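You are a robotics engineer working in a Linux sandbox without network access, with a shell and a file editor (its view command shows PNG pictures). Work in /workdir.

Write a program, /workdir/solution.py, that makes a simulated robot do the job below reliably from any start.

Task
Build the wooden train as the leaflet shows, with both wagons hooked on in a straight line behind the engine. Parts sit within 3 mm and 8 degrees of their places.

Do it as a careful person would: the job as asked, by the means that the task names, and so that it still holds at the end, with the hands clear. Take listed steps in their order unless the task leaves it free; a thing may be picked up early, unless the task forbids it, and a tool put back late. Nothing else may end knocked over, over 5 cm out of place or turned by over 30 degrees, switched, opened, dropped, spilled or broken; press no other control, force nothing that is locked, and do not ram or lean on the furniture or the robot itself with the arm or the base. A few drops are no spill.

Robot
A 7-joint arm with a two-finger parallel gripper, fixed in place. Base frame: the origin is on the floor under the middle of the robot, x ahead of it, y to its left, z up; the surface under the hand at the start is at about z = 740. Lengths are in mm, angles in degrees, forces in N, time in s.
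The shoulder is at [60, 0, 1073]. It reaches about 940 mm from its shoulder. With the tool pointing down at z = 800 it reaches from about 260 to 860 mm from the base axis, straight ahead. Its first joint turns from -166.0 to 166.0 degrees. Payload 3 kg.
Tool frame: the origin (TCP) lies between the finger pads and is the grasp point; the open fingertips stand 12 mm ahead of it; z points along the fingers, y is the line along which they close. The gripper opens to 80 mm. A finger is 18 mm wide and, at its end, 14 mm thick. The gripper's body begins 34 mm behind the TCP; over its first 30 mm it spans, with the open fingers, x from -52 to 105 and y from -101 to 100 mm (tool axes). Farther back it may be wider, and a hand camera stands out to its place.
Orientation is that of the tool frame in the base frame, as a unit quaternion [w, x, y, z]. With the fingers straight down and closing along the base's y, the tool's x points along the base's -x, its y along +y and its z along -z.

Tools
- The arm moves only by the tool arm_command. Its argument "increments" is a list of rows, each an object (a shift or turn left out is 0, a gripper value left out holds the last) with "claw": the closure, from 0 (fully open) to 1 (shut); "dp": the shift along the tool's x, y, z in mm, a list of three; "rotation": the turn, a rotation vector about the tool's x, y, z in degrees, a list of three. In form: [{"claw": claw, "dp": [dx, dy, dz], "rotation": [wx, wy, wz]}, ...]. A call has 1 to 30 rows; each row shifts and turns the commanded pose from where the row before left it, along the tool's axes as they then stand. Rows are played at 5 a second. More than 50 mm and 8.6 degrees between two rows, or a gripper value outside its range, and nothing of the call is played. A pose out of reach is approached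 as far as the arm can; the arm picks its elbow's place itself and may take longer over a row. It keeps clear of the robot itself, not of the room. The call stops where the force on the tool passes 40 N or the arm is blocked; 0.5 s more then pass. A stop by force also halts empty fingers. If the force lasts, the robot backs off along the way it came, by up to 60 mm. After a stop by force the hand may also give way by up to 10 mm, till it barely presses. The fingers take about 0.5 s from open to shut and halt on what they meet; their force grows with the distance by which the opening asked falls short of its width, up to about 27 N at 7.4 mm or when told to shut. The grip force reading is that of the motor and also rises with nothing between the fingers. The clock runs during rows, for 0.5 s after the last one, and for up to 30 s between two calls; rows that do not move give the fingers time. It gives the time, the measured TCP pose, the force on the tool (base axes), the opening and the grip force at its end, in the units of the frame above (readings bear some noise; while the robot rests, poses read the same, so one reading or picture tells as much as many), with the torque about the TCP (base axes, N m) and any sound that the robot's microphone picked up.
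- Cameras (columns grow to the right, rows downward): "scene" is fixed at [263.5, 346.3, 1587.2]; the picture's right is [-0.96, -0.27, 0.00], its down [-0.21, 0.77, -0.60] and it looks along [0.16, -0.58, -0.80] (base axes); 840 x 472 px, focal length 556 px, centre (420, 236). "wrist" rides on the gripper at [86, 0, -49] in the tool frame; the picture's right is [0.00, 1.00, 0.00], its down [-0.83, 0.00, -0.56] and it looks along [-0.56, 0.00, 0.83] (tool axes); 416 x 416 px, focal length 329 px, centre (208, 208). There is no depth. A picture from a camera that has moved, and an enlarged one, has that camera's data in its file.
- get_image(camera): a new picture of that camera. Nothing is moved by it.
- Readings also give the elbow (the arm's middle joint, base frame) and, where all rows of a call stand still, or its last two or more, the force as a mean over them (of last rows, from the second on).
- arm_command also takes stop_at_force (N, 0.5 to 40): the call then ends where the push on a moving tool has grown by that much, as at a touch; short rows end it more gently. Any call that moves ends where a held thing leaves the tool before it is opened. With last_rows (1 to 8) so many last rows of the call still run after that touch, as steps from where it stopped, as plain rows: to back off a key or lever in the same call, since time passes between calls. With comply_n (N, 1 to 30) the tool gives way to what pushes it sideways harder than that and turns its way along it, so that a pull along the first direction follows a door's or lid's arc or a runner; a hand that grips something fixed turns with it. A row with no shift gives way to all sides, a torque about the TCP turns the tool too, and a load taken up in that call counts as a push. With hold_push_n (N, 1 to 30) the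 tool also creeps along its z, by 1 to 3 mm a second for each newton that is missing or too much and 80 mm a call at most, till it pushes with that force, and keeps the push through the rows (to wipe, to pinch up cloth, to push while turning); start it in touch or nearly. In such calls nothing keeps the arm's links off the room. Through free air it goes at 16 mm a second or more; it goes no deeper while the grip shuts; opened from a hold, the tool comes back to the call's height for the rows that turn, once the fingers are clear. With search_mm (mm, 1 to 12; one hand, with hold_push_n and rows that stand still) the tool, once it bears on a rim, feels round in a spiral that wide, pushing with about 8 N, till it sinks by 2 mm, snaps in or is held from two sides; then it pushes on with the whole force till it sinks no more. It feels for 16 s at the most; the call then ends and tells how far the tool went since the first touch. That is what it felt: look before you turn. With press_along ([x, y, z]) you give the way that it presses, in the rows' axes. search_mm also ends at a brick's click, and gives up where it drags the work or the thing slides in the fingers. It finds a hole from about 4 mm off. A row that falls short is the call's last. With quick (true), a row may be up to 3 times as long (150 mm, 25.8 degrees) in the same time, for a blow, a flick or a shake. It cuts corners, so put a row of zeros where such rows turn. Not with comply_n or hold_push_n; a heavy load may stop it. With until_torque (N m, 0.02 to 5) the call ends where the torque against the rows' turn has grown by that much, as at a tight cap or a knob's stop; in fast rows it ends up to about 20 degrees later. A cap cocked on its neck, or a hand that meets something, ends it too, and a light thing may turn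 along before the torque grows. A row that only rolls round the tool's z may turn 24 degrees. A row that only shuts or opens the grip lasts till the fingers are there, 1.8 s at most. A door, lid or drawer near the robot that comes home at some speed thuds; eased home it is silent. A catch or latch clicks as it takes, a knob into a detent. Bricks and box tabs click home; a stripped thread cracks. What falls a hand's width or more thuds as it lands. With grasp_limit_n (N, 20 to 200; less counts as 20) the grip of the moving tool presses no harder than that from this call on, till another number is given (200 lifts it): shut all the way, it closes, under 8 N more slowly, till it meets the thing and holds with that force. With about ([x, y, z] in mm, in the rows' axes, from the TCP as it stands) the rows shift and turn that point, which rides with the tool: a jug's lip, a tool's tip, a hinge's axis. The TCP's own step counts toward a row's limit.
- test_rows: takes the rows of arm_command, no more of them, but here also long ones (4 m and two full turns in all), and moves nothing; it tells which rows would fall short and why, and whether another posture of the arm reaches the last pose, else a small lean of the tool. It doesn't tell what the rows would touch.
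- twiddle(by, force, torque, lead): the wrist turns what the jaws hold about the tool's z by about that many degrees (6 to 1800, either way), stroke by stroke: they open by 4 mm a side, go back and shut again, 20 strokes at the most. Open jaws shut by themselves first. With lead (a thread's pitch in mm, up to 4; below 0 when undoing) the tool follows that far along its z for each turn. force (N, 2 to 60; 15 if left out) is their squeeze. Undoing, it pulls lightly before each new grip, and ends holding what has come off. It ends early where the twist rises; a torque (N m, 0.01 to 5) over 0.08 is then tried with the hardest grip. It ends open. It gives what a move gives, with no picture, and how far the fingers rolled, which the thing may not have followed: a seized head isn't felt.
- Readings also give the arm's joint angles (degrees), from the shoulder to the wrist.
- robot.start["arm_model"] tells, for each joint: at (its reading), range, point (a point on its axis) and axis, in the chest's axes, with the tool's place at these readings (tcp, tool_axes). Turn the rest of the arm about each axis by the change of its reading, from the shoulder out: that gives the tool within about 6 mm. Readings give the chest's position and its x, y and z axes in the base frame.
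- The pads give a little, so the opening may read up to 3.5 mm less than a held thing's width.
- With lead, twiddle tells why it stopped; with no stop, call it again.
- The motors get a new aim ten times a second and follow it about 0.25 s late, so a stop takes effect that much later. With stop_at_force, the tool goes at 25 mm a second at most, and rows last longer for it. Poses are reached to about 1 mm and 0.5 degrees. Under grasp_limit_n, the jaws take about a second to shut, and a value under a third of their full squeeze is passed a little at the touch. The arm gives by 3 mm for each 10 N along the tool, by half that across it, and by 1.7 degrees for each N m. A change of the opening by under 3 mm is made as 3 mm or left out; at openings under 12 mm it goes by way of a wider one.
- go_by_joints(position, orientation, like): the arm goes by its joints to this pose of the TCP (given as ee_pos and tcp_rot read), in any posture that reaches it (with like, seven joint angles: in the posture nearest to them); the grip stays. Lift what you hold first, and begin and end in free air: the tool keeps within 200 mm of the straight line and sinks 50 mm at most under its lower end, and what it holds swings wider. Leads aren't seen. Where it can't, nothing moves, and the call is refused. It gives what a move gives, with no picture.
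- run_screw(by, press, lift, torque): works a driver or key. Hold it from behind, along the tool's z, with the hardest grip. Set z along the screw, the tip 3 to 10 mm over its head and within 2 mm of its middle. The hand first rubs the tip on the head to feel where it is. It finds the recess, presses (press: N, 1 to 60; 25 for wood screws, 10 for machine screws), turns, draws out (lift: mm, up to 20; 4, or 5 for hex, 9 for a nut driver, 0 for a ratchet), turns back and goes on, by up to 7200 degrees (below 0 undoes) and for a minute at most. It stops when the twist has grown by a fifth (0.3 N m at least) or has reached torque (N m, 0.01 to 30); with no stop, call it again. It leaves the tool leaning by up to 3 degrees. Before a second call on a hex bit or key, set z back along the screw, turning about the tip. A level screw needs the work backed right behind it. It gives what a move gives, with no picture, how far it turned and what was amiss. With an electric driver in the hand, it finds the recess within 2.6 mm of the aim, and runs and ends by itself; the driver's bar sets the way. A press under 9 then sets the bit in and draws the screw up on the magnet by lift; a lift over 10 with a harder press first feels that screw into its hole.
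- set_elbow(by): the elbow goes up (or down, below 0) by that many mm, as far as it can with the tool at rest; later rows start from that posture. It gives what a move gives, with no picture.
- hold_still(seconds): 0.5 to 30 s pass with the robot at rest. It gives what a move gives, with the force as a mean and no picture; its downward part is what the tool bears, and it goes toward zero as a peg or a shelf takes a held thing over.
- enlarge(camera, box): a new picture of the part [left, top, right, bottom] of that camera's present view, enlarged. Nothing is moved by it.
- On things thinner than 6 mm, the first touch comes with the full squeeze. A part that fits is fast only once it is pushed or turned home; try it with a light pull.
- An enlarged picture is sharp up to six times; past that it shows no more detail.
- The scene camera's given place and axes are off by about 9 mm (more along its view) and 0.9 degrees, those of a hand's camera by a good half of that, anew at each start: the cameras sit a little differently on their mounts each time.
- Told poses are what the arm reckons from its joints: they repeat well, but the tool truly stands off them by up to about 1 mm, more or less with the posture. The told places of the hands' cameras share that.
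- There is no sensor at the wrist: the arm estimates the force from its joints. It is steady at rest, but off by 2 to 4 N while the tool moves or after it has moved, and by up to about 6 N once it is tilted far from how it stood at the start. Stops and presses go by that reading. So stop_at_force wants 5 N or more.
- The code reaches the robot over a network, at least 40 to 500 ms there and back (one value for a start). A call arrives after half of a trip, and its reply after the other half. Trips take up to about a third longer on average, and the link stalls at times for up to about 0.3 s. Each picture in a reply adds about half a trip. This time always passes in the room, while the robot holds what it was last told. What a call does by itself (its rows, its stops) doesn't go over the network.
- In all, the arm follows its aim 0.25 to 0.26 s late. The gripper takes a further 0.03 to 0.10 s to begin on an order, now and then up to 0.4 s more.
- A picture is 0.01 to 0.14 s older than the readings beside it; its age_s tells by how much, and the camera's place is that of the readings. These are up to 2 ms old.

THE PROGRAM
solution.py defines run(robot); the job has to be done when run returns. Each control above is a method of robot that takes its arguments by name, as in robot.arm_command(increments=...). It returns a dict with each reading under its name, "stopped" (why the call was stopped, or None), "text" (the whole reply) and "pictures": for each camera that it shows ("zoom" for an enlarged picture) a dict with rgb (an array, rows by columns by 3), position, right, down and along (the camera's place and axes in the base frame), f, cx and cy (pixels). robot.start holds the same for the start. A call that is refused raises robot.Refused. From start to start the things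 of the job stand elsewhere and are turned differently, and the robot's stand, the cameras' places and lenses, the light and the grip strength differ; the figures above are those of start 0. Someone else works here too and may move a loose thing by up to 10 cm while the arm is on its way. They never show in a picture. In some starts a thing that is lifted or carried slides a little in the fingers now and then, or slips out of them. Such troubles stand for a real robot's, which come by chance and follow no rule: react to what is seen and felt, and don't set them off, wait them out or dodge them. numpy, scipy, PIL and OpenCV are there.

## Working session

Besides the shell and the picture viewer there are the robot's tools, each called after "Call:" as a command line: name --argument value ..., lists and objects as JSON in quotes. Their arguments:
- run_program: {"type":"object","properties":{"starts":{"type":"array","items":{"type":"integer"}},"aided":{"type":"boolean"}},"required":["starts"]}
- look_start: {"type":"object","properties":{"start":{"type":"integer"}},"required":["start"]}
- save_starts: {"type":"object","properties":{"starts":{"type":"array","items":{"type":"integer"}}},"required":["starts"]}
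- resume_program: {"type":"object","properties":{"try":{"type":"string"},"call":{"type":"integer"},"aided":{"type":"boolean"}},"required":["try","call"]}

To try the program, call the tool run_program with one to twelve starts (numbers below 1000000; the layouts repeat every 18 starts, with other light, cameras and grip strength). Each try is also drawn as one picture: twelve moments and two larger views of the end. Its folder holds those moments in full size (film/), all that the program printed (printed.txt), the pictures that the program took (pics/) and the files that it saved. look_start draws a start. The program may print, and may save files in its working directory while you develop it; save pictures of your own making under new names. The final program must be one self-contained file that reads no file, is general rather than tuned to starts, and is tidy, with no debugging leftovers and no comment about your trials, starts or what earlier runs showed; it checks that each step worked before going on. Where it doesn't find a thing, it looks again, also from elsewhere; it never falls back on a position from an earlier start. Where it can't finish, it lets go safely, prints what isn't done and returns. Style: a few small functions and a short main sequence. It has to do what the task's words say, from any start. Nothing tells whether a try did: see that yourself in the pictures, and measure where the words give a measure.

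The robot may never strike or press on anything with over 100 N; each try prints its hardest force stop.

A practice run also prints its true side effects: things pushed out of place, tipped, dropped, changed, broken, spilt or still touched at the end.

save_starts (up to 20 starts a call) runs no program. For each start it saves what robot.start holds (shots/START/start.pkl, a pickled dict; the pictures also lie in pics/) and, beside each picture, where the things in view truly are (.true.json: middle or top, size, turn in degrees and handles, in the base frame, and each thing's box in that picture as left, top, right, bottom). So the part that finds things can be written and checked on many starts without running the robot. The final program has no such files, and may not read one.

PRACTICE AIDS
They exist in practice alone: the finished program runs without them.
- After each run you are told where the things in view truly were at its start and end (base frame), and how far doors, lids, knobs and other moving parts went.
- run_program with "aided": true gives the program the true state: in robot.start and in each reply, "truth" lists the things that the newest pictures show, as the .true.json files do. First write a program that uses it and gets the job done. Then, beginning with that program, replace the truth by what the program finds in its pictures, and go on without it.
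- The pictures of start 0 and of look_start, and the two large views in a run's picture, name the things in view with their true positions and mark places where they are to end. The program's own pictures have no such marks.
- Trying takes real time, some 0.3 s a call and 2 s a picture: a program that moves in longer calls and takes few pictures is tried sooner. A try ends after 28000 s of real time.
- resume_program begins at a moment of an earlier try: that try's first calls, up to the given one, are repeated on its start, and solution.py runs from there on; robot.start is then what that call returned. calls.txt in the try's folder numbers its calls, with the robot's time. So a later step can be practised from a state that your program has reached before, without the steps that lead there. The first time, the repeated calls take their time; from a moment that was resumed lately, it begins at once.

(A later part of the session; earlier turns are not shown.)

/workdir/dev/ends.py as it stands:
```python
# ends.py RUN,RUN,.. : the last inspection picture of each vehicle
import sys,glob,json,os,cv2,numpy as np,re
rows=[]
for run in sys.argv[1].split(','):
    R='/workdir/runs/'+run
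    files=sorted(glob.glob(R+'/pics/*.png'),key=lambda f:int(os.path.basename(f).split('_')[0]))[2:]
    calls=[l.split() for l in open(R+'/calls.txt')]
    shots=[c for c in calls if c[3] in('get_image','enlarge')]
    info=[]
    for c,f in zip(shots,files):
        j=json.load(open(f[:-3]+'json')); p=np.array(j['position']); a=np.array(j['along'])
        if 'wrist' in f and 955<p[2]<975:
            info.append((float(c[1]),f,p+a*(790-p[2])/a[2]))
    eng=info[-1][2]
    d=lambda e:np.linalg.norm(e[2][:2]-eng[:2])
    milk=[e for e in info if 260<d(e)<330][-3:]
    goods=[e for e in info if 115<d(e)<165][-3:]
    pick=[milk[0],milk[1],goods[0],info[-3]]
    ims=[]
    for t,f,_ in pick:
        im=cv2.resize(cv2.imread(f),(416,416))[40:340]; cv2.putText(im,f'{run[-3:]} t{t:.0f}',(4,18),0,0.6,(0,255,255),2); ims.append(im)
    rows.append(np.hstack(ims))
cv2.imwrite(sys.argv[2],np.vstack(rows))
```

```bash
cd /workdir && cp -r src dev/src_14 && ls runs | tail -14 && python3 dev/ends.py 102_start147,102_start148,102_start149,102_start151,102_start152 dev/e1.png
```

```text
100_start140
100_start141
100_start142
100_start143
100_start144
100_start145
100_start146
101_start146
102_start147
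102_start148
102_start149
102_start150
102_start151
102_start152
```

```bash
cd /workdir && sed -n 1,330p src/50_plan.py
```

```text
# ---------------------------------------------------------------- room and reach

Move = namedtuple('Move', 'cost thing grasp start goal')
NO_MOVE = Move(np.inf, None, None, None, None)


class Thing:
    """A part or vehicle; `load` lists (part, seat) of what it bears, `grasp` how it is held.

    It is `loose` till it is in its place, and `perched` if it stands askew above that place.
    """

    def __init__(self, name, kind, T=None):
        self.name, self.kind, self.shape, self.pose = name, kind, kind.shape, T
        self.load, self.grasp, self.loose = [], None, bool(kind.grips) and name != 'engine'
        self.perched = False

    @property
    def body(self):
        return self.shape, self.pose

    def buries(self, part):
        """Does a part of the load lie under another one, which thus vouches for it?"""
        x, _, z = dict(self.load)[part][:3, 3]
        return any(seat[2, 3] > z and abs(seat[0, 3] - x) < 38 for _, seat in self.load)

    def bear(self, load):
        self.load = load
        self.shape = self.kind.shape.joined([(part.shape, seat) for part, seat in load])


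def cloud(bodies):
    return np.vstack([apply(T, shape.skin) for shape, T in bodies]).astype(np.float32)


def gaps(points, T, boxes, enough=25.0):
    """For boxes given in the frame T, the distance (up to `enough`) to the nearest point."""
    found = np.full(len(boxes), float(enough))
    for i, (low, high) in enumerate(boxes):
        middle, half = apply(T, (low + high) / 2), (high - low) / 2
        extent = np.abs(T[:3, :3]) @ (half + enough)
        near = points[points[:, 2] > middle[2] - extent[2]]
        near = near[np.abs(near[:, 0] - middle[0]) < extent[0]]
        near = near[np.abs(near[:, 1] - middle[1]) < extent[1]]
        found[i] = (np.abs((near - middle) @ T[:3, :3]) - half).max(1).min(initial=enough)
    return found


def lowest(T, boxes):
    """The height of the boxes' lowest corner."""
    return min(apply(T, boxes.mean(1))[:, 2] - np.ptp(boxes, axis=1) @ np.abs(T[2, :3]) / 2)


def around(points, T, reach=330):
    return points[norm(points[:, :2] - T[:2, 3], axis=1) < reach]


def room(points, T, boxes, enough):
    """Like gaps, for the hand's boxes and the arm's wrist."""
    wrist = apply(inv(T), SHOULDER + posture(T)[1]) + np.array([[[-55] * 3, [55] * 3]])
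    return gaps(points, T, np.vstack([boxes, wrist]), enough)


class Grasp:
    """A way to hold a thing: the tool's pose in the thing's frame, and the jaws' widths.

    The jaws open by `play` more than the width. A hand that stands `aside` slides the thing to
    its middle as it shuts. With a width of 0 the fingers stay shut, and drag the thing by its top.
    """

    def __init__(self, tool, width, cost=0.0, play=13, aside=0.0):
        self.tool, self.width, self.cost = tool @ shift(y=aside), width, cost
        self.play, self.aside = play, aside
        self.opening = min(width + play + 2 * abs(aside), 80) if width else 0
        self.boxes = hand_boxes(self.opening)

    def variants(self, slides):
        """This grasp, and its awkward forms for tight places."""
        sides = (-1, 1) if slides and 30 < self.width < 56 else ()
        return [self, Grasp(self.tool, self.width, self.cost + 55, play=7)] + [
            Grasp(self.tool, self.width, self.cost + 90, 10, side * (35 - self.width / 2))
            for side in sides]

    def bother(self, T, points, leeway=0.0):
        """The cost of using the grasp on the thing at T, among these obstacles."""
        tool = T @ self.tool
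        if lowest(tool, self.boxes) < TABLE + 1.5 - leeway:
            return np.inf
        cost = max(strain(tool, leeway), strain(raised(tool, 60), leeway))
        if np.isfinite(cost):
            free = room(points, tool, self.boxes, 12)
            cost += np.sum(100 / free - 100 / 12) if free.min() > 2 - leeway / 2 else np.inf
        return cost


def upright_grasps(kind):
    for (point, azimuths, width, cost), tilt in product(kind.grips, TILTS):
        for azimuth in azimuths if kind.turn else (0,):
            tool = pose(point, (0, 0, azimuth)) @ spin(y=180 + tilt)
            depth = np.clip((30 - abs(tilt)) / 1.5, -10, 0)
            yield Grasp(tool @ shift(z=depth), width, cost + abs(tilt))


def fallen_grasps(kind, rest):
    """Grasps by which a fallen thing can be raised, and rough ones to get it out of a corner."""
    lying, heights = kind.rests[rest], kind.falls[rest - 1][1]
    for azimuth, width in sorted({(a, grip[2]) for grip in kind.grips for a in grip[1]}):
        if abs(spin(z=azimuth)[:3, 1] @ lying[2, :3]) < 0.05:
            for z, tilt in product(heights, range(-180, 180, 3)):
                tool = pose((0, 0, z), (0, 0, azimuth)) @ spin(y=180 + tilt) @ shift(z=-4)
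                lean = between((lying @ tool)[:3, 2], -UP)
                if lean < 60:
                    yield Grasp(tool, width, (lean + abs(tilt) + z - heights[0]) / 2)
    for azimuth, tilt in product(ACROSS + ALONG if kind.turn else AROUND, (0, 20, -20, 42)):
        low, high = bounds(kind.shape, spin(z=-azimuth) @ lying)[0]
        middle = (*(low + high)[:2] / 2, max(14, high[2] - 22))
        if high[1] - low[1] < 70:
            tool = inv(lying) @ spin(z=azimuth) @ pose(middle, (0, 180 + tilt, 0))
            yield Grasp(tool, high[1] - low[1], 100 + abs(tilt))


@lru_cache(maxsize=None)
def grasps(kind, shape, rest):
    """The ways to hold a thing that lies in a rest, with the hand clear of it and of the table."""
    found, lying = [], kind.rests[rest]
    plain = fallen_grasps(kind, rest) if rest else upright_grasps(kind)
    for grasp in chain(*[grasp.variants(rest == 0 and kind.turn < 360) for grasp in plain]):
        lack = max(0, 2 - lowest(lying @ grasp.tool, grasp.boxes))
        grasp.tool = shift(*lack * lying[2, :3]) @ grasp.tool
        if lack < 4 and gaps(shape.skin, grasp.tool, grasp.boxes, 2).min() > 1.5:
            found.append(grasp)
    return found


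@lru_cache(maxsize=None)
def drags(kind, shape, rest):
    """The ways to set the shut fingers on top of a thing that lies in a rest."""
    found, lying = [], kind.rests[rest]
    body = shape.skin[shape.paint == COLOURS.index(kind.colour)]
    top = inv(lying) @ shift(*apply(lying, body.mean(0))[:2], bounds(shape, lying)[0, 1, 2])
    for tilt, roll in product((0, 12, -12, 24, -24), range(0, 360, 30)):
        tool = top @ spin(z=roll) @ spin(y=180 + tilt) @ shift(-tilt / 5, 0, -12)
        found.append(Grasp(tool, 0, abs(tilt) / 2))
    return found


def alike(kind, T):
    """The turns of a pose about the vertical that make no difference to a thing."""
    angles = range(0, 360, 360 if kind.rest(T) else kind.turn or 15)
    return [pose(T[:3, 3], (0, 0, angle)) @ shift(*-T[:3, 3]) @ T
            for angle in (kind.entry if kind.entry and T[2, 3] > TABLE + 50 else angles)]


def best_move(thing, goal, points):
    """The cheapest way to move a thing to a goal among obstacles; with no goal, to pick it up."""
    kind = thing.kind
    if thing.grasp:
        goals = alike(kind, thing.pose if goal is None else goal)
        costs = [0 if goal is None else thing.grasp.bother(T, points, LEEWAY - 1) for T in goals]
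        return Move(min(costs), thing, thing.grasp, thing.pose, goals[np.argmin(costs)])
    rest, here, best = kind.rest(thing.pose), around(points, thing.pose), NO_MOVE
    start = thing.pose if thing.perched else kind.grounded(thing.pose)
    starts = [start] if kind.turn or rest else [start @ spin(z=turn) for turn in AROUND]
    goals, there = (starts, None) if goal is None else (alike(kind, goal), around(points, goal))
    for grasp in sorted(grasps(kind, thing.shape, rest), key=lambda grasp: grasp.cost):
        if grasp.cost >= best.cost or lowest(goals[0] @ grasp.tool, grasp.boxes) < TABLE:
            continue
        costs = np.array([[grasp.cost + grasp.bother(T, here)] for T in starts])
        if goal is not None and costs.min() < best.cost:
            first, last = ([hand_terms(T @ grasp.tool)[3] for T in Ts] for Ts in (starts, goals))
            costs = costs + [grasp.bother(T, there) for T in goals]
            costs += np.abs(np.subtract.outer(first, last)) / 60
        i, j = np.unravel_index(costs.argmin(), costs.shape)
        if costs[i, j] < best.cost:
            best = Move(costs[i, j], thing, grasp, starts[i], goals[j])
    return best


def seatable(thing, goal, points):
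    """Is there any grasp by which a thing can be put at a goal?"""
    ways = product(grasps(thing.kind, thing.shape, 0), alike(thing.kind, goal))
    return any(np.isfinite(grasp.bother(T, points)) for grasp, T in ways)


def stances(thing):
    """Ways to let go of a thing over the origin, with their costs; upright is best.

    Where the hand can't turn a fallen thing all the way, it may be let go a little short. As a
    last resort, a held thing is put down as it hangs from the upright hand.
    """
    kind, up = thing.kind, thing.pose[2, :3]
    if thing.grasp:
        hanging = spin(y=180) @ inv(thing.grasp.tool)
        yield 500, landed(thing.shape, shift(*-hanging[:3, 3]) @ hanging)
    for rest in kind.rests[:1 if up[2] > 0.9 else None]:
        if rest[2, 2] < -0.2 and rest is not kind.rests[kind.rest(thing.pose)]:
            continue
        axis, cost = np.cross(rest[2, :3], up), 200 * (1 - rest[2, 2]) ** 2
        for share in (0, 0.5, 1) if norm(axis) > 0.4 else (0,):
            leaning = rest @ spin(*-share * (kind.lean if rest[2, 2] > 0.9 else 14) * unit(axis))
            yield cost + 20 * share, landed(thing.shape, leaning)


def turns(kind, stance):
    """The headings worth trying for a thing that is put down in a stance."""
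    return range(0, 360 if kind.rest(stance) else max(kind.turn, 1), 45)


def aloft(T, z):
    """A pose raised to the height z, or as near to it as the arm gets."""
    lack = z - T[2, 3]
    while lack > 0 and np.isinf(strain(raised(T, lack))):
        lack -= 5
    return raised(T, max(lack, 0))


def through(leg, *corners):
    """The poses along legs (lines or arcs) from each corner to the next."""
    return [T for a, b in zip(corners, corners[1:]) if not np.allclose(a, b) for T in leg(a, b)]


def route(start, end, points, boxes):
    """Poses from one place to another: up, round the base at the least clear height, and down."""
    ends = hand_terms(start), hand_terms(end)
    ways = sorted(product((2000, 560, 430), range(0, 331, 30)), key=lambda w: w[1] + 6e4 / w[0])
    for least, (radius, rise) in product((15, 6), ways):
        z = max(start[2, 3], end[2, 3]) + rise
        first, last = aloft(start, z), aloft(end, z)
        inner = [hand_pose(t[0], radius, z, *t[3:]) for t in ends if t[1] > radius]
        level = through(arc, first, *inner, last)
        if z < 1150 and all(np.isfinite(strain(T, LEEWAY))
                            and room(points, T, boxes, least).min() >= least for T in level):
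            return through(line, start, first) + level + through(line, last, end) or [end]
    raise NoWay('no clear way for the hand')


class Layout:
    """Where everything is, and what to move next."""

    def __init__(self):
        self.kinds, self.things, self.area, self.placed = catalogue(), [], None, {}
        self.unchecked = []
        self.missing = [Thing(name, kind) for name, kind in self.kinds.items()
                        for _ in range(max(1, [step[0] for step in STEPS].count(name)))]
        self.fixtures = [(Shape([('white', lathe([(105, 0), (105, 450)]))]), shift(60, 0, TABLE))]

    @property
    def todo(self):
        return [step for step in range(len(STEPS)) if step not in self.placed]

    @property
    def lacking(self):
        """Those of the missing things that the train needs."""
        return [thing for thing in self.missing if thing.kind.grips]

    def attach(self, step, thing, carrier):
        """Note that a step is done, which is yet to be checked."""
        self.placed[step], thing.loose = thing, False
        if thing.kind.turn < 360:
            carrier.bear(carrier.load + [(thing, shift(*STEPS[step][2]))])
            self.things.remove(thing)
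        self.doubt(carrier)

    def doubt(self, *vehicles):
        self.unchecked += [vehicle for vehicle in vehicles if vehicle not in self.unchecked]

    def detach(self, thing, carrier):
        """Note that a part is not in its seat after all."""
        self.placed = {step: part for step, part in self.placed.items() if part is not thing}
        carrier.bear([entry for entry in carrier.load if entry[0] is not thing])
        thing.loose = True
        self.missing.append(thing)

    def unhook(self, step):
        """Note that a wagon has to be hooked on again, and that its load has to come off first."""
        wagon = self.placed.pop(step)
        wagon.loose = True
        for part, seat in wagon.load:
            self.detach(part, wagon)
            self.found(part, wagon.pose @ seat, perched=True)

    def named(self, name):
        return [thing for thing in self.things + self.missing if thing.name == name]

    def lose(self, thing):
        """Note that a thing is not where it was thought to be.

        A part that was perched over its seat is taken to have slid in, till a look tells better.
        """
        step = next((step for step in self.todo if STEPS[step][0] == thing.name), None)
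        perched, thing.perched = thing.perched and thing.kind.turn < 360, False
        if perched:
            carrier, = self.named(STEPS[step][1])
            if norm(apply(carrier.pose, STEPS[step][2])[:2] - thing.pose[:2, 3]) < 60:
                return self.attach(step, thing, carrier)
        self.things.remove(thing)
        self.missing.append(thing)
        if thing.load:
            self.doubt(thing)

    def found(self, thing, T, perched=False):
        """Note where a thing is. The corner that is kept out of begins well beyond it."""
        thing.pose, thing.perched = T, perched
        self.missing.remove(thing)
        self.things.append(thing)
        corner, where = self.fixtures[1]
        self.fixtures[1] = corner, where @ shift(max(0, (inv(where) @ T)[0, 3] + 130))

    def bodies(self, *but):
        return self.fixtures + [t.body for t in self.things if t not in but and not t.grasp]

    def seat(self, step):
        """Where the part of a step belongs, as the train stands now."""
        _, carrier, place, _ = STEPS[step]
        if self.named(carrier)[0].loose:
            return self.seat([s[0] for s in STEPS].index(carrier)) @ shift(*place)
        return self.named(carrier)[0].pose @ shift(*place)

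    def coming(self, until):
        """The bodies that the train gains before a step."""
        return [(self.kinds[STEPS[step][0]].shape, self.seat(step))
                for step in self.todo if step < until]

    def kinks(self):
        """The steps whose wagons are out of line with the vehicles that they are hooked on to."""
        return [step for step, thing in self.placed.items()
                if thing.kind.turn == 360 and not coupled(thing.pose, self.seat(step))]
```

View /workdir/dev/e1.png

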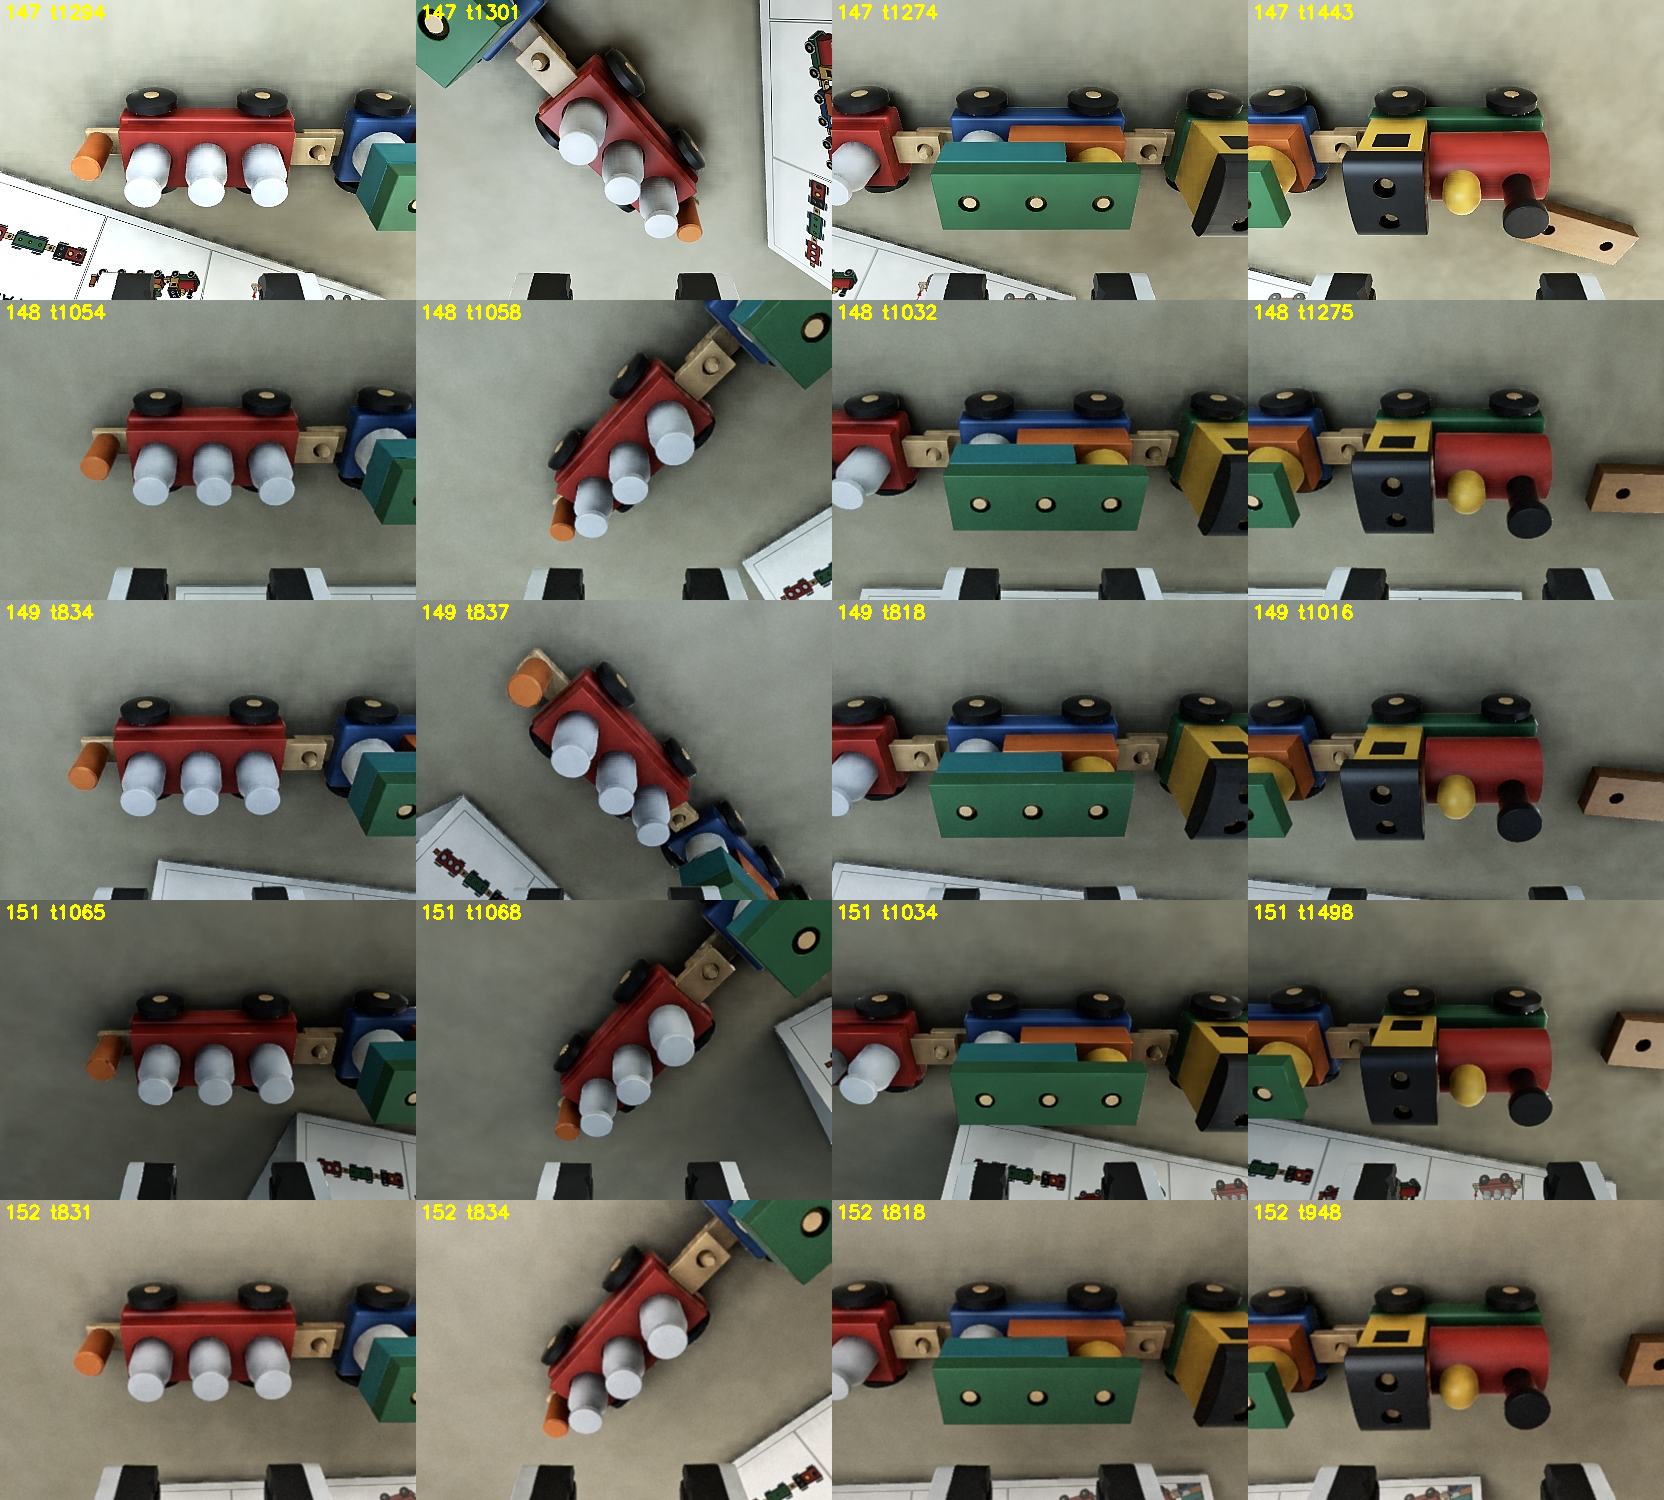

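Call:
run_program --starts '[153,154,155,156]'

```text
start 153: the program ran to its end; ended at 801 s after 505 calls; force stops 0; side effects: none; picture: runs/104_start153/film.png
truly, at the start (base frame, mm): toy engine middle [665.0, -37.0, 787.0], turned -112.0 degrees; red boiler block middle [449.0, 19.0, 760.0], turned -151.0 degrees; black chimney middle [830.0, -59.0, 762.0], turned -171.0 degrees; yellow cab block middle [790.0, -115.0, 762.0], turned -77.0 degrees; black cab roof middle [519.0, -88.0, 748.0], turned -85.0 degrees; goods wagon middle [686.0, -471.0, 788.0], turned -92.0 degrees; orange long block middle [478.0, -389.0, 751.0], turned -2.0 degrees; white round block middle [675.0, -192.0, 751.0], turned 177.0 degrees; teal long block middle [784.0, 23.0, 751.0], turned 150.0 degrees; yellow round block middle [515.0, -487.0, 751.0], turned 140.0 degrees; green plank middle [508.0, 123.0, 746.0], turned 19.0 degrees; milk wagon middle [601.0, -513.0, 767.0], turned -96.0 degrees; toy milk churn middle [774.0, -172.0, 763.0], turned -71.0 degrees; toy milk churn middle [442.0, -180.0, 763.0], turned -147.0 degrees; toy milk churn middle [425.0, -481.0, 763.0], turned 5.0 degrees; orange tail lamp middle [811.0, -341.0, 757.0], turned 120.0 degrees
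truly, at the end (base frame, mm): toy engine middle [666.0, -34.0, 787.0], turned -112.0 degrees; red boiler block middle [678.0, -2.0, 790.0], turned -111.0 degrees; black chimney middle [684.0, 13.0, 818.0], turned -177.0 degrees; yellow steam dome middle [671.0, -18.0, 813.0], turned -87.0 degrees; yellow cab block middle [657.0, -55.0, 792.0], turned -111.0 degrees; black cab roof middle [658.0, -55.0, 821.0], turned -111.0 degrees; goods wagon middle [614.0, -162.0, 788.0], turned -113.0 degrees; orange long block middle [620.0, -146.0, 781.0], turned 67.0 degrees; white round block middle [600.0, -197.0, 781.0], turned 90.0 degrees; teal long block middle [606.0, -179.0, 803.0], turned -113.0 degrees; green plank middle [614.0, -162.0, 820.0], turned 67.0 degrees; milk wagon middle [557.0, -306.0, 767.0], turned -111.0 degrees; toy milk churn middle [545.0, -341.0, 793.0], turned -95.0 degrees; toy milk churn middle [571.0, -272.0, 793.0], turned -157.0 degrees; toy milk churn middle [557.0, -307.0, 793.0], turned 25.0 degrees; orange tail lamp middle [530.0, -379.0, 776.0], turned -173.0 degrees
The dome leans by 8.3 degrees.
The dome leans by 5.2 degrees.
The chimney leans by 7.6 degrees.
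The dome leans by 5.3 degrees.
The chimney leans by 2.6 degrees.
The train is built.

start 154: the program ran to its end; ended at 984 s after 591 calls; force stops 0; side effects: none; picture: runs/104_start154/film.png
truly, at the start (base frame, mm): toy engine middle [559.0, -110.0, 787.0], turned -80.0 degrees; red boiler block middle [671.0, -103.0, 760.0], turned 133.0 degrees; black chimney middle [379.0, 77.0, 762.0], turned -39.0 degrees; yellow steam dome middle [668.0, -1.0, 757.0], turned -5.0 degrees; yellow cab block middle [427.0, -159.0, 762.0], turned -47.0 degrees; black cab roof middle [507.0, 171.0, 748.0], turned -77.0 degrees; goods wagon middle [674.0, -544.0, 788.0], turned -102.0 degrees; orange long block middle [573.0, -281.0, 751.0], turned -140.0 degrees; white round block middle [695.0, -289.0, 751.0], turned -100.0 degrees; teal long block middle [501.0, 36.0, 751.0], turned 22.0 degrees; yellow round block middle [331.0, -448.0, 751.0], turned 15.0 degrees; green plank middle [315.0, -82.0, 746.0], turned 87.0 degrees; milk wagon middle [429.0, -565.0, 767.0], turned -79.0 degrees; toy milk churn middle [455.0, -38.0, 763.0], turned -90.0 degrees; toy milk churn middle [344.0, -267.0, 763.0], turned 94.0 degrees; toy milk churn middle [579.0, -353.0, 763.0], turned -180.0 degrees
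truly, at the end (base frame, mm): toy engine middle [559.0, -114.0, 787.0], turned -80.0 degrees; red boiler block middle [553.0, -80.0, 790.0], turned 101.0 degrees; black chimney middle [550.0, -64.0, 818.0], turned -56.0 degrees; yellow steam dome middle [556.0, -97.0, 813.0], turned -120.0 degrees; yellow cab block middle [563.0, -135.0, 792.0], turned -80.0 degrees; black cab roof middle [564.0, -136.0, 821.0], turned -80.0 degrees; goods wagon middle [586.0, -251.0, 788.0], turned -79.0 degrees; orange long block middle [582.0, -234.0, 781.0], turned -79.0 degrees; white round block middle [593.0, -288.0, 781.0], turned -28.0 degrees; teal long block middle [589.0, -270.0, 803.0], turned -79.0 degrees; green plank middle [585.0, -251.0, 820.0], turned 100.0 degrees; milk wagon middle [616.0, -404.0, 767.0], turned -79.0 degrees; toy milk churn middle [623.0, -440.0, 793.0], turned -127.0 degrees; toy milk churn middle [616.0, -404.0, 793.0], turned 101.0 degrees; toy milk churn middle [609.0, -367.0, 793.0], turned 176.0 degrees; orange tail lamp middle [630.0, -479.0, 776.0], turned -19.0 degrees
Trouble: the dome is not where it was.
The dome leans by 8.0 degrees.
The dome leans by 5.2 degrees.
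The chimney leans by 7.6 degrees.
The dome leans by 4.9 degrees.
The chimney leans by 2.1 degrees.
The train is built.

start 155: the program ran to its end; ended at 1359 s after 629 calls; force stops 0; side effects: none; picture: runs/104_start155/film.png
truly, at the start (base frame, mm): toy engine middle [565.0, -131.0, 787.0], turned -87.0 degrees; red boiler block middle [407.0, -211.0, 760.0], turned 80.0 degrees; black chimney middle [321.0, -10.0, 762.0], turned -66.0 degrees; yellow steam dome middle [418.0, 53.0, 757.0], turned -26.0 degrees; yellow cab block middle [516.0, 40.0, 762.0], turned -69.0 degrees; black cab roof middle [354.0, 87.0, 748.0], turned 47.0 degrees; goods wagon middle [602.0, -622.0, 788.0], turned -97.0 degrees; orange long block middle [712.0, -140.0, 751.0], turned 87.0 degrees; white round block middle [538.0, -356.0, 751.0], turned -118.0 degrees; teal long block middle [426.0, -67.0, 751.0], turned 12.0 degrees; yellow round block middle [476.0, -245.0, 751.0], turned -157.0 degrees; green plank middle [312.0, -171.0, 746.0], turned -104.0 degrees; milk wagon middle [490.0, -580.0, 767.0], turned -84.0 degrees; toy milk churn middle [418.0, -325.0, 763.0], turned -129.0 degrees; toy milk churn middle [355.0, -372.0, 763.0], turned 89.0 degrees; toy milk churn middle [611.0, -317.0, 763.0], turned -122.0 degrees
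truly, at the end (base frame, mm): toy engine middle [564.0, -129.0, 787.0], turned -87.0 degrees; red boiler block middle [562.0, -96.0, 790.0], turned 93.0 degrees; black chimney middle [561.0, -79.0, 818.0], turned -62.0 degrees; yellow steam dome middle [562.0, -112.0, 813.0], turned -54.0 degrees; yellow cab block middle [566.0, -151.0, 792.0], turned -87.0 degrees; black cab roof middle [565.0, -152.0, 821.0], turned -87.0 degrees; goods wagon middle [572.0, -267.0, 788.0], turned -87.0 degrees; orange long block middle [571.0, -249.0, 781.0], turned -87.0 degrees; white round block middle [574.0, -305.0, 781.0], turned -85.0 degrees; teal long block middle [573.0, -286.0, 803.0], turned -87.0 degrees; yellow round block middle [571.0, -230.0, 803.0], turned -95.0 degrees; green plank middle [572.0, -267.0, 820.0], turned -87.0 degrees; milk wagon middle [580.0, -420.0, 767.0], turned -87.0 degrees; toy milk churn middle [577.0, -383.0, 793.0], turned -116.0 degrees; toy milk churn middle [581.0, -421.0, 793.0], turned 115.0 degrees; toy milk churn middle [581.0, -457.0, 793.0], turned -128.0 degrees
Trouble: the roof is not where it was.
The dome leans by 8.6 degrees.
The dome leans by 6.6 degrees.
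The dome leans by 6.6 degrees.
The dome leans by 4.8 degrees.
The chimney leans by 7.9 degrees.
The dome leans by 5.2 degrees.
The chimney leans by 3.0 degrees.
The train is built.

start 156: the program ran to its end; ended at 1049 s after 573 calls; force stops 0; side effects: none; picture: runs/104_start156/film.png
truly, at the start (base frame, mm): toy engine middle [309.0, 559.0, 787.0], turned -51.0 degrees; red boiler block middle [142.0, 491.0, 760.0], turned -111.0 degrees; black chimney middle [411.0, 701.0, 762.0], turned 142.0 degrees; yellow steam dome middle [65.0, 672.0, 757.0], turned -108.0 degrees; yellow cab block middle [327.0, 793.0, 762.0], turned 1.0 degrees; black cab roof middle [261.0, 463.0, 748.0], turned -123.0 degrees; goods wagon middle [777.0, 333.0, 788.0], turned -72.0 degrees; orange long block middle [184.0, 674.0, 751.0], turned -91.0 degrees; white round block middle [446.0, 547.0, 751.0], turned 172.0 degrees; teal long block middle [95.0, 601.0, 751.0], turned -172.0 degrees; yellow round block middle [363.0, 239.0, 751.0], turned -89.0 degrees; green plank middle [308.0, 387.0, 746.0], turned -121.0 degrees; milk wagon middle [497.0, 260.0, 767.0], turned -55.0 degrees; toy milk churn middle [204.0, 553.0, 763.0], turned -128.0 degrees; toy milk churn middle [579.0, 483.0, 763.0], turned -108.0 degrees; toy milk churn middle [553.0, 389.0, 763.0], turned 118.0 degrees
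truly, at the end (base frame, mm): toy engine middle [308.0, 562.0, 787.0], turned -51.0 degrees; red boiler block middle [286.0, 588.0, 790.0], turned -50.0 degrees; black chimney middle [276.0, 601.0, 818.0], turned 155.0 degrees; yellow steam dome middle [297.0, 574.0, 813.0], turned -129.0 degrees; yellow cab block middle [322.0, 545.0, 792.0], turned 129.0 degrees; black cab roof middle [323.0, 544.0, 821.0], turned -51.0 degrees; green plank middle [397.0, 456.0, 820.0], turned -50.0 degrees; toy milk churn middle [495.0, 339.0, 793.0], turned -114.0 degrees; toy milk churn middle [471.0, 367.0, 793.0], turned 84.0 degrees; toy engine front wheel middle [275.0, 602.0, 757.0], turned to -10.1 degrees (shut 0.0, open 360.0); toy engine rear wheel middle [322.0, 544.0, 757.0], turned to -8.3 degrees (shut 0.0, open 360.0); goods wagon front wheel middle [373.0, 484.0, 757.0], turned to -2.4 degrees (shut 0.0, open 360.0); peg holder middle [223.0, 753.0, 748.0], turned -45.0 degrees; leaflet middle [649.0, 675.0, 873.0], turned -44.0 degrees
truly, parts that move: toy engine front wheel turns from 0 (shut) to 360 (open) degrees: -10.1 at the start, -10.1 to -10.1 on the way, -10.1 at the end; toy engine rear wheel turns from 0 (shut) to 360 (open) degrees: -8.3 at the start, -8.3 to -8.3 on the way, -8.3 at the end; goods wagon front wheel turns from 0 (shut) to 360 (open) degrees: -2.4 at the start, -2.4 to -2.4 on the way, -2.4 at the end
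Trouble: the arm stopped: stopped in row 10: the held thing left the tool; the commanded pose is now the measured one.
Trouble: the roof is not in its seat.
The dome leans by 8.3 degrees.
The dome leans by 5.3 degrees.
The chimney leans by 8.1 degrees.
The dome leans by 5.7 degrees.
The chimney leans by 3.3 degrees.
The train is built.
```

```bash
cd /workdir && cat src/*.py | cmp - solution.py && echo same && python3 dev/ends.py 104_start153,104_start154,104_start155,104_start156 dev/e2.png; for r in runs/102_start1* runs/104_start1*; do echo "$r: left-tool $(grep -c -i 'left the tool' $r/calls.txt) thud $(grep -c -i 'thud' $r/calls.txt)"; done; echo; head -70 runs/102_start150/calls.txt | cut -c1-150; echo; grep -n -i -B3 -A3 'left the tool' runs/104_start156/calls.txt | cut -c1-200; cat dev/p.py; grep -n "open(\|pickle\|truth" solution.py
```

```text
same
runs/102_start147: left-tool 0 thud 0
runs/102_start148: left-tool 0 thud 0
runs/102_start149: left-tool 0 thud 0
runs/102_start150: left-tool 0 thud 0
runs/102_start151: left-tool 0 thud 0
runs/102_start152: left-tool 0 thud 0
runs/104_start153: left-tool 0 thud 0
runs/104_start154: left-tool 0 thud 0
runs/104_start155: left-tool 0 thud 0
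runs/104_start156: left-tool 0 thud 0

1 3.9 s go_by_joints
2 4.1 s get_image
3 6.6 s go_by_joints
4 6.8 s get_image
5 8.5 s go_by_joints
6 8.8 s get_image
7 10.7 s go_by_joints
8 10.9 s get_image
9 13.4 s go_by_joints
10 13.7 s get_image
11 15.8 s go_by_joints
12 16.1 s get_image
13 18.3 s go_by_joints
14 18.6 s get_image
15 20.1 s go_by_joints
16 20.4 s get_image
17 21.9 s go_by_joints
18 22.2 s get_image
19 24.4 s go_by_joints
20 24.7 s get_image
21 26.4 s go_by_joints
22 26.6 s get_image
23 28.9 s go_by_joints
24 29.2 s get_image
25 41.0 s arm_command
26 41.3 s get_image
27 45.7 s arm_command
28 46.0 s get_image
29 51.2 s arm_command
30 51.4 s get_image
31 55.6 s arm_command
32 55.9 s get_image
33 60.8 s arm_command
34 61.1 s get_image
35 76.1 s arm_command
36 79.1 s arm_command
37 79.4 s get_image
38 81.3 s arm_command
39 81.6 s get_image
40 83.5 s arm_command
41 84.6 s arm_command
42 88.9 s arm_command
43 93.0 s arm_command
44 93.3 s get_image
45 99.5 s arm_command
46 99.8 s get_image
47 106.0 s arm_command
48 106.2 s get_image
49 108.5 s go_by_joints
50 108.7 s get_image
51 111.3 s go_by_joints
52 111.6 s get_image
53 113.3 s go_by_joints
54 113.5 s get_image
55 115.4 s go_by_joints
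56 115.6 s get_image
57 117.8 s go_by_joints
58 118.1 s get_image
59 120.4 s go_by_joints
60 120.6 s get_image
61 122.2 s go_by_joints
62 122.5 s get_image
63 124.8 s go_by_joints
64 125.1 s get_image
65 126.5 s go_by_joints
66 126.9 s get_image
67 129.2 s go_by_joints
68 129.4 s get_image
69 131.0 s go_by_joints
70 131.3 s get_image

# p.py RUN t0 t1 [show i,j,..] : pictures of a final-build run between two robot times
import sys,glob,json,os,cv2,numpy as np
R='/workdir/runs/'+sys.argv[1]; t0,t1=map(float,sys.argv[2:4])
calls=[l.split() for l in open(R+'/calls.txt')]
shots=[c for c in calls if c[3] in('get_image','enlarge')]
files=sorted(glob.glob(R+'/pics/*.png'),key=lambda f:int(os.path.basename(f).split('_')[0]))[2:]
print(len(shots),len(files)); ims=[]
want=list(map(int,sys.argv[4].split(','))) if len(sys.argv)>4 else []
for i,(c,f) in enumerate(zip(shots,files)):
    if t0<=float(c[1])<=t1 and not want:
        j=json.load(open(f[:-3]+'json')); print(f"{i}:c{c[0]} t{float(c[1]):.0f} {[round(x) for x in j['position']]}",end='; ')
    if i in want:
        im=cv2.resize(cv2.imread(f),(416,416)); cv2.putText(im,f'{i} t{c[1]}',(4,18),0,0.6,(0,255,255),2); ims.append(im)
if ims:
    ims+=[np.zeros_like(ims[0])]*(-len(ims)%4); cv2.imwrite('/workdir/dev/a.png',np.vstack([np.hstack(ims[i:i+4]) for i in range(0,len(ims),4)]))
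```

View /workdir/dev/e2.png

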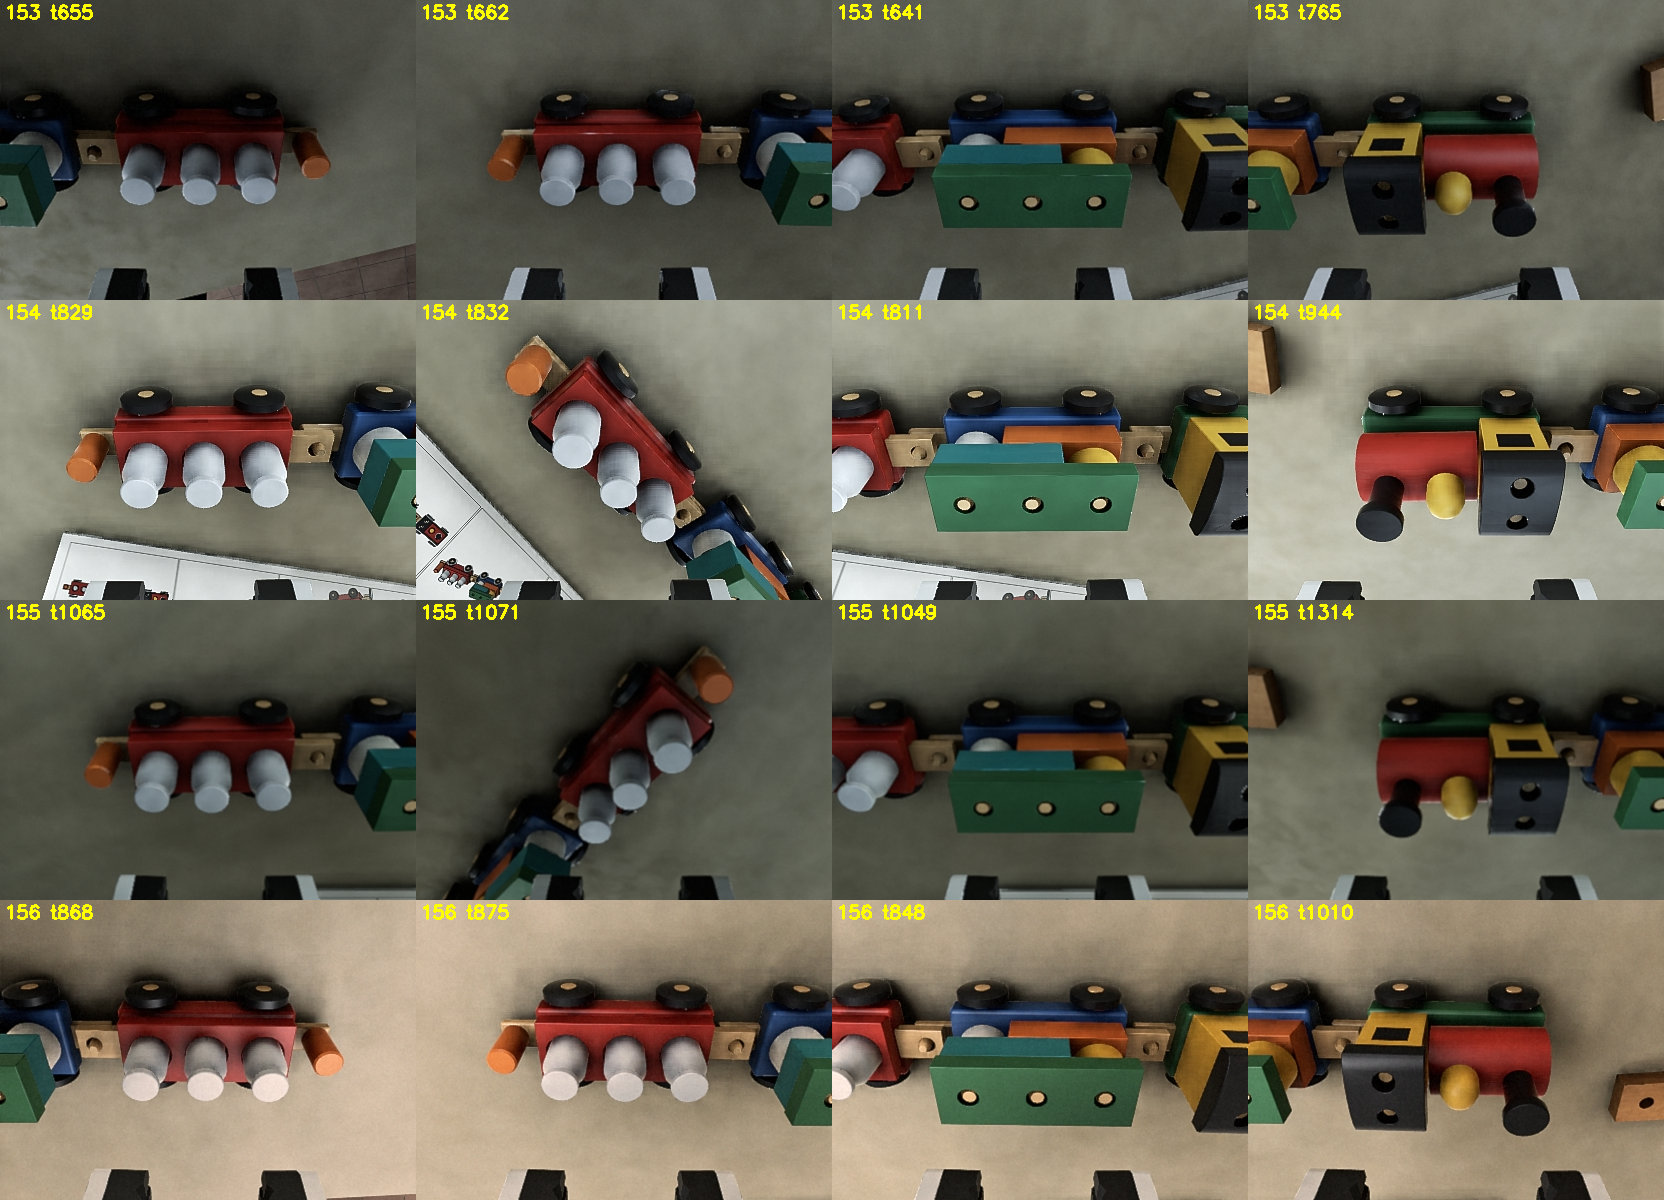

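View /workdir/runs/104_start156/film.png

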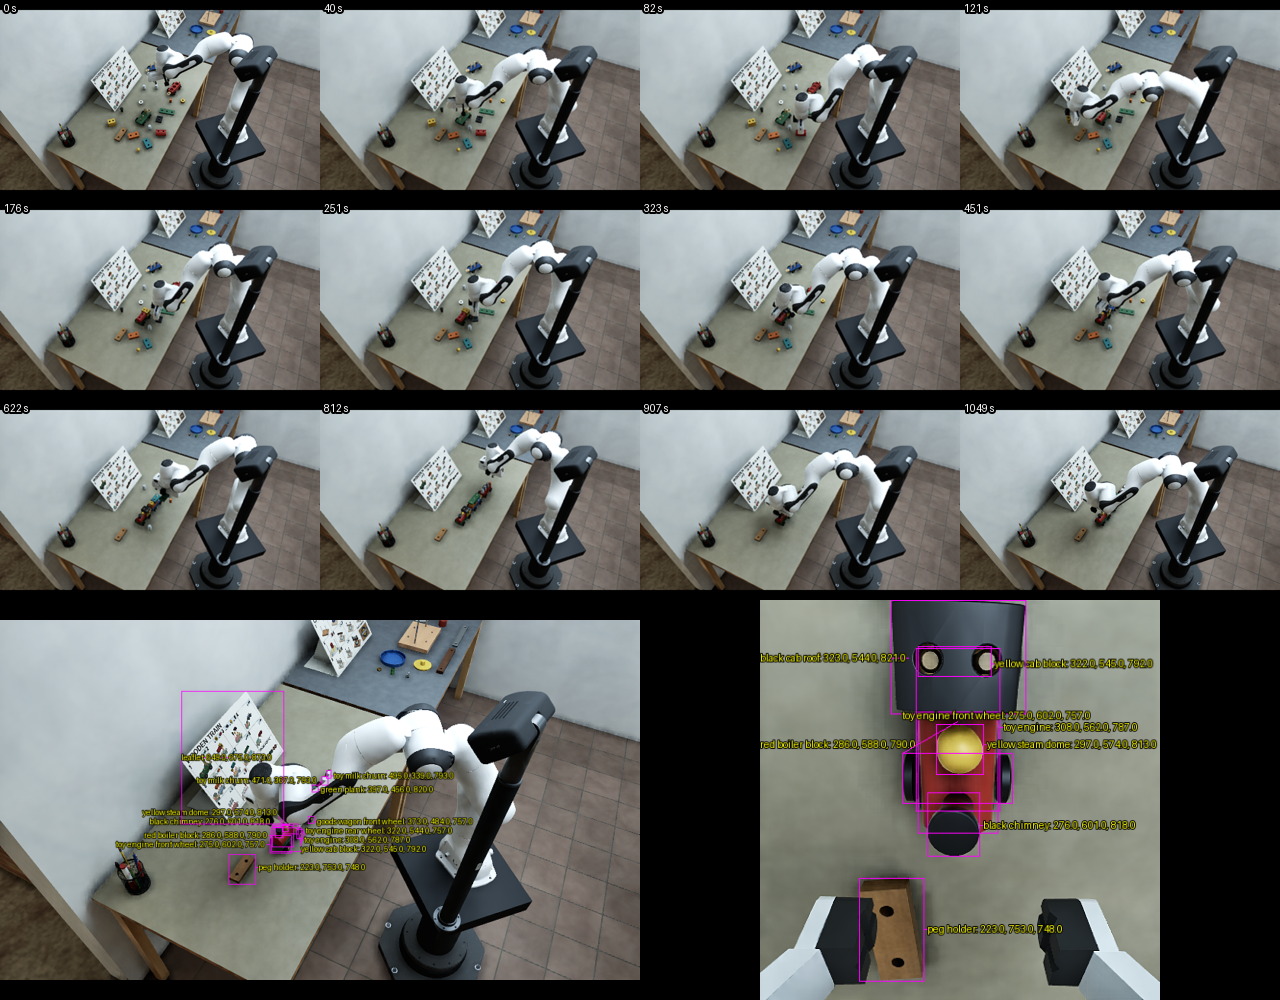

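```bash
cd /workdir && python3 dev/p.py 102_start150 55 107; echo; python3 dev/p.py 102_start150 0 0 16,17,18,19 && cp dev/a.png dev/a1.png; python3 dev/p.py 104_start156 70 330; echo; cat runs/104_start156/printed.txt | head -3
```

```text
53 53
15:c32 t56 [429, 579, 924]; 16:c34 t61 [296, 662, 969]; 17:c37 t79 [319, 886, 939]; 18:c39 t82 [318, 885, 884]; 19:c44 t93 [247, 647, 1022]; 20:c46 t100 [320, 844, 1078]; 21:c48 t106 [-22, 341, 1146]; 
53 53
223 223
17:c38 t83 [109, 411, 909]; 18:c40 t85 [110, 410, 854]; 19:c44 t92 [110, 410, 861]; 20:c46 t96 [341, 519, 939]; 21:c48 t99 [342, 518, 874]; 22:c50 t102 [341, 519, 846]; 23:c53 t106 [341, 519, 921]; 24:c57 t113 [328, 696, 873]; 25:c59 t115 [328, 694, 819]; 26:c63 t121 [326, 694, 831]; 27:c66 t128 [239, 468, 847]; 28:c68 t130 [240, 468, 805]; 29:c70 t133 [240, 467, 786]; 30:c73 t137 [240, 466, 866]; 31:c77 t144 [128, 400, 913]; 32:c79 t147 [126, 399, 858]; 33:c83 t154 [126, 400, 871]; 34:c85 t158 [376, 475, 979]; 35:c87 t160 [377, 477, 915]; 36:c89 t165 [376, 478, 855]; 37:c92 t170 [376, 477, 961]; 38:c95 t176 [215, 392, 884]; 39:c97 t178 [214, 391, 828]; 40:c101 t185 [214, 391, 849]; 41:c107 t194 [239, 396, 1062]; 42:c109 t199 [344, 440, 1070]; 43:c111 t205 [201, 503, 1070]; 44:c113 t209 [207, 498, 964]; 45:c116 t218 [388, 649, 964]; 46:c118 t224 [297, 455, 964]; 47:c121 t233 [253, 439, 1061]; 48:c123 t237 [359, 484, 1070]; 49:c126 t245 [215, 546, 1070]; 50:c128 t251 [237, 400, 926]; 51:c130 t255 [369, 451, 926]; 52:c132 t262 [180, 515, 926]; 53:c135 t274 [259, 394, 844]; 54:c137 t276 [259, 395, 788]; 55:c141 t282 [260, 394, 812]; 56:c144 t289 [384, 469, 921]; 57:c146 t291 [384, 468, 857]; 58:c148 t294 [384, 469, 841]; 59:c151 t297 [384, 468, 904]; 60:c155 t306 [325, 660, 894]; 61:c157 t308 [326, 659, 839]; 62:c161 t314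 [325, 660, 864]; 63:c163 t318 [203, 541, 961]; 64:c165 t320 [202, 541, 895]; 65:c167 t323 [201, 540, 900]; 66:c170 t329 [194, 534, 864]; 
Trouble: the arm stopped: stopped in row 10: the held thing left the tool; the commanded pose is now the measured one.
Trouble: the roof is not in its seat.
The dome leans by 8.3 degrees.
```

View /workdir/dev/a1.png

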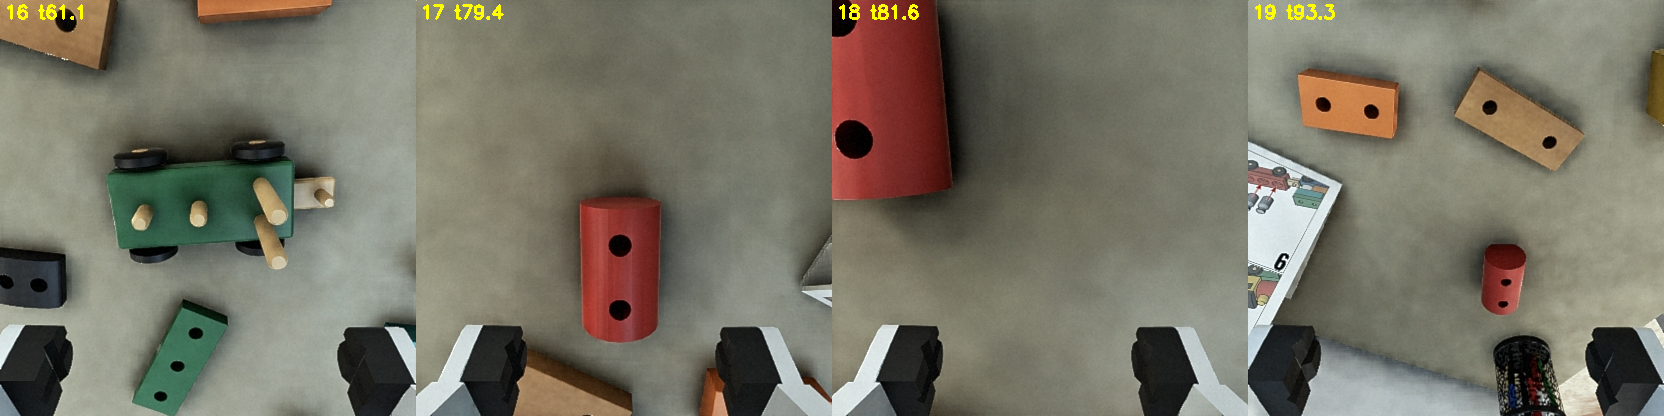

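```bash
cd /workdir && python3 dev/p.py 104_start156 0 0 40,41,44,50,53,55,58,59 && cat src/*.py | cmp - solution.py && echo same
```

```text
223 223
same
```

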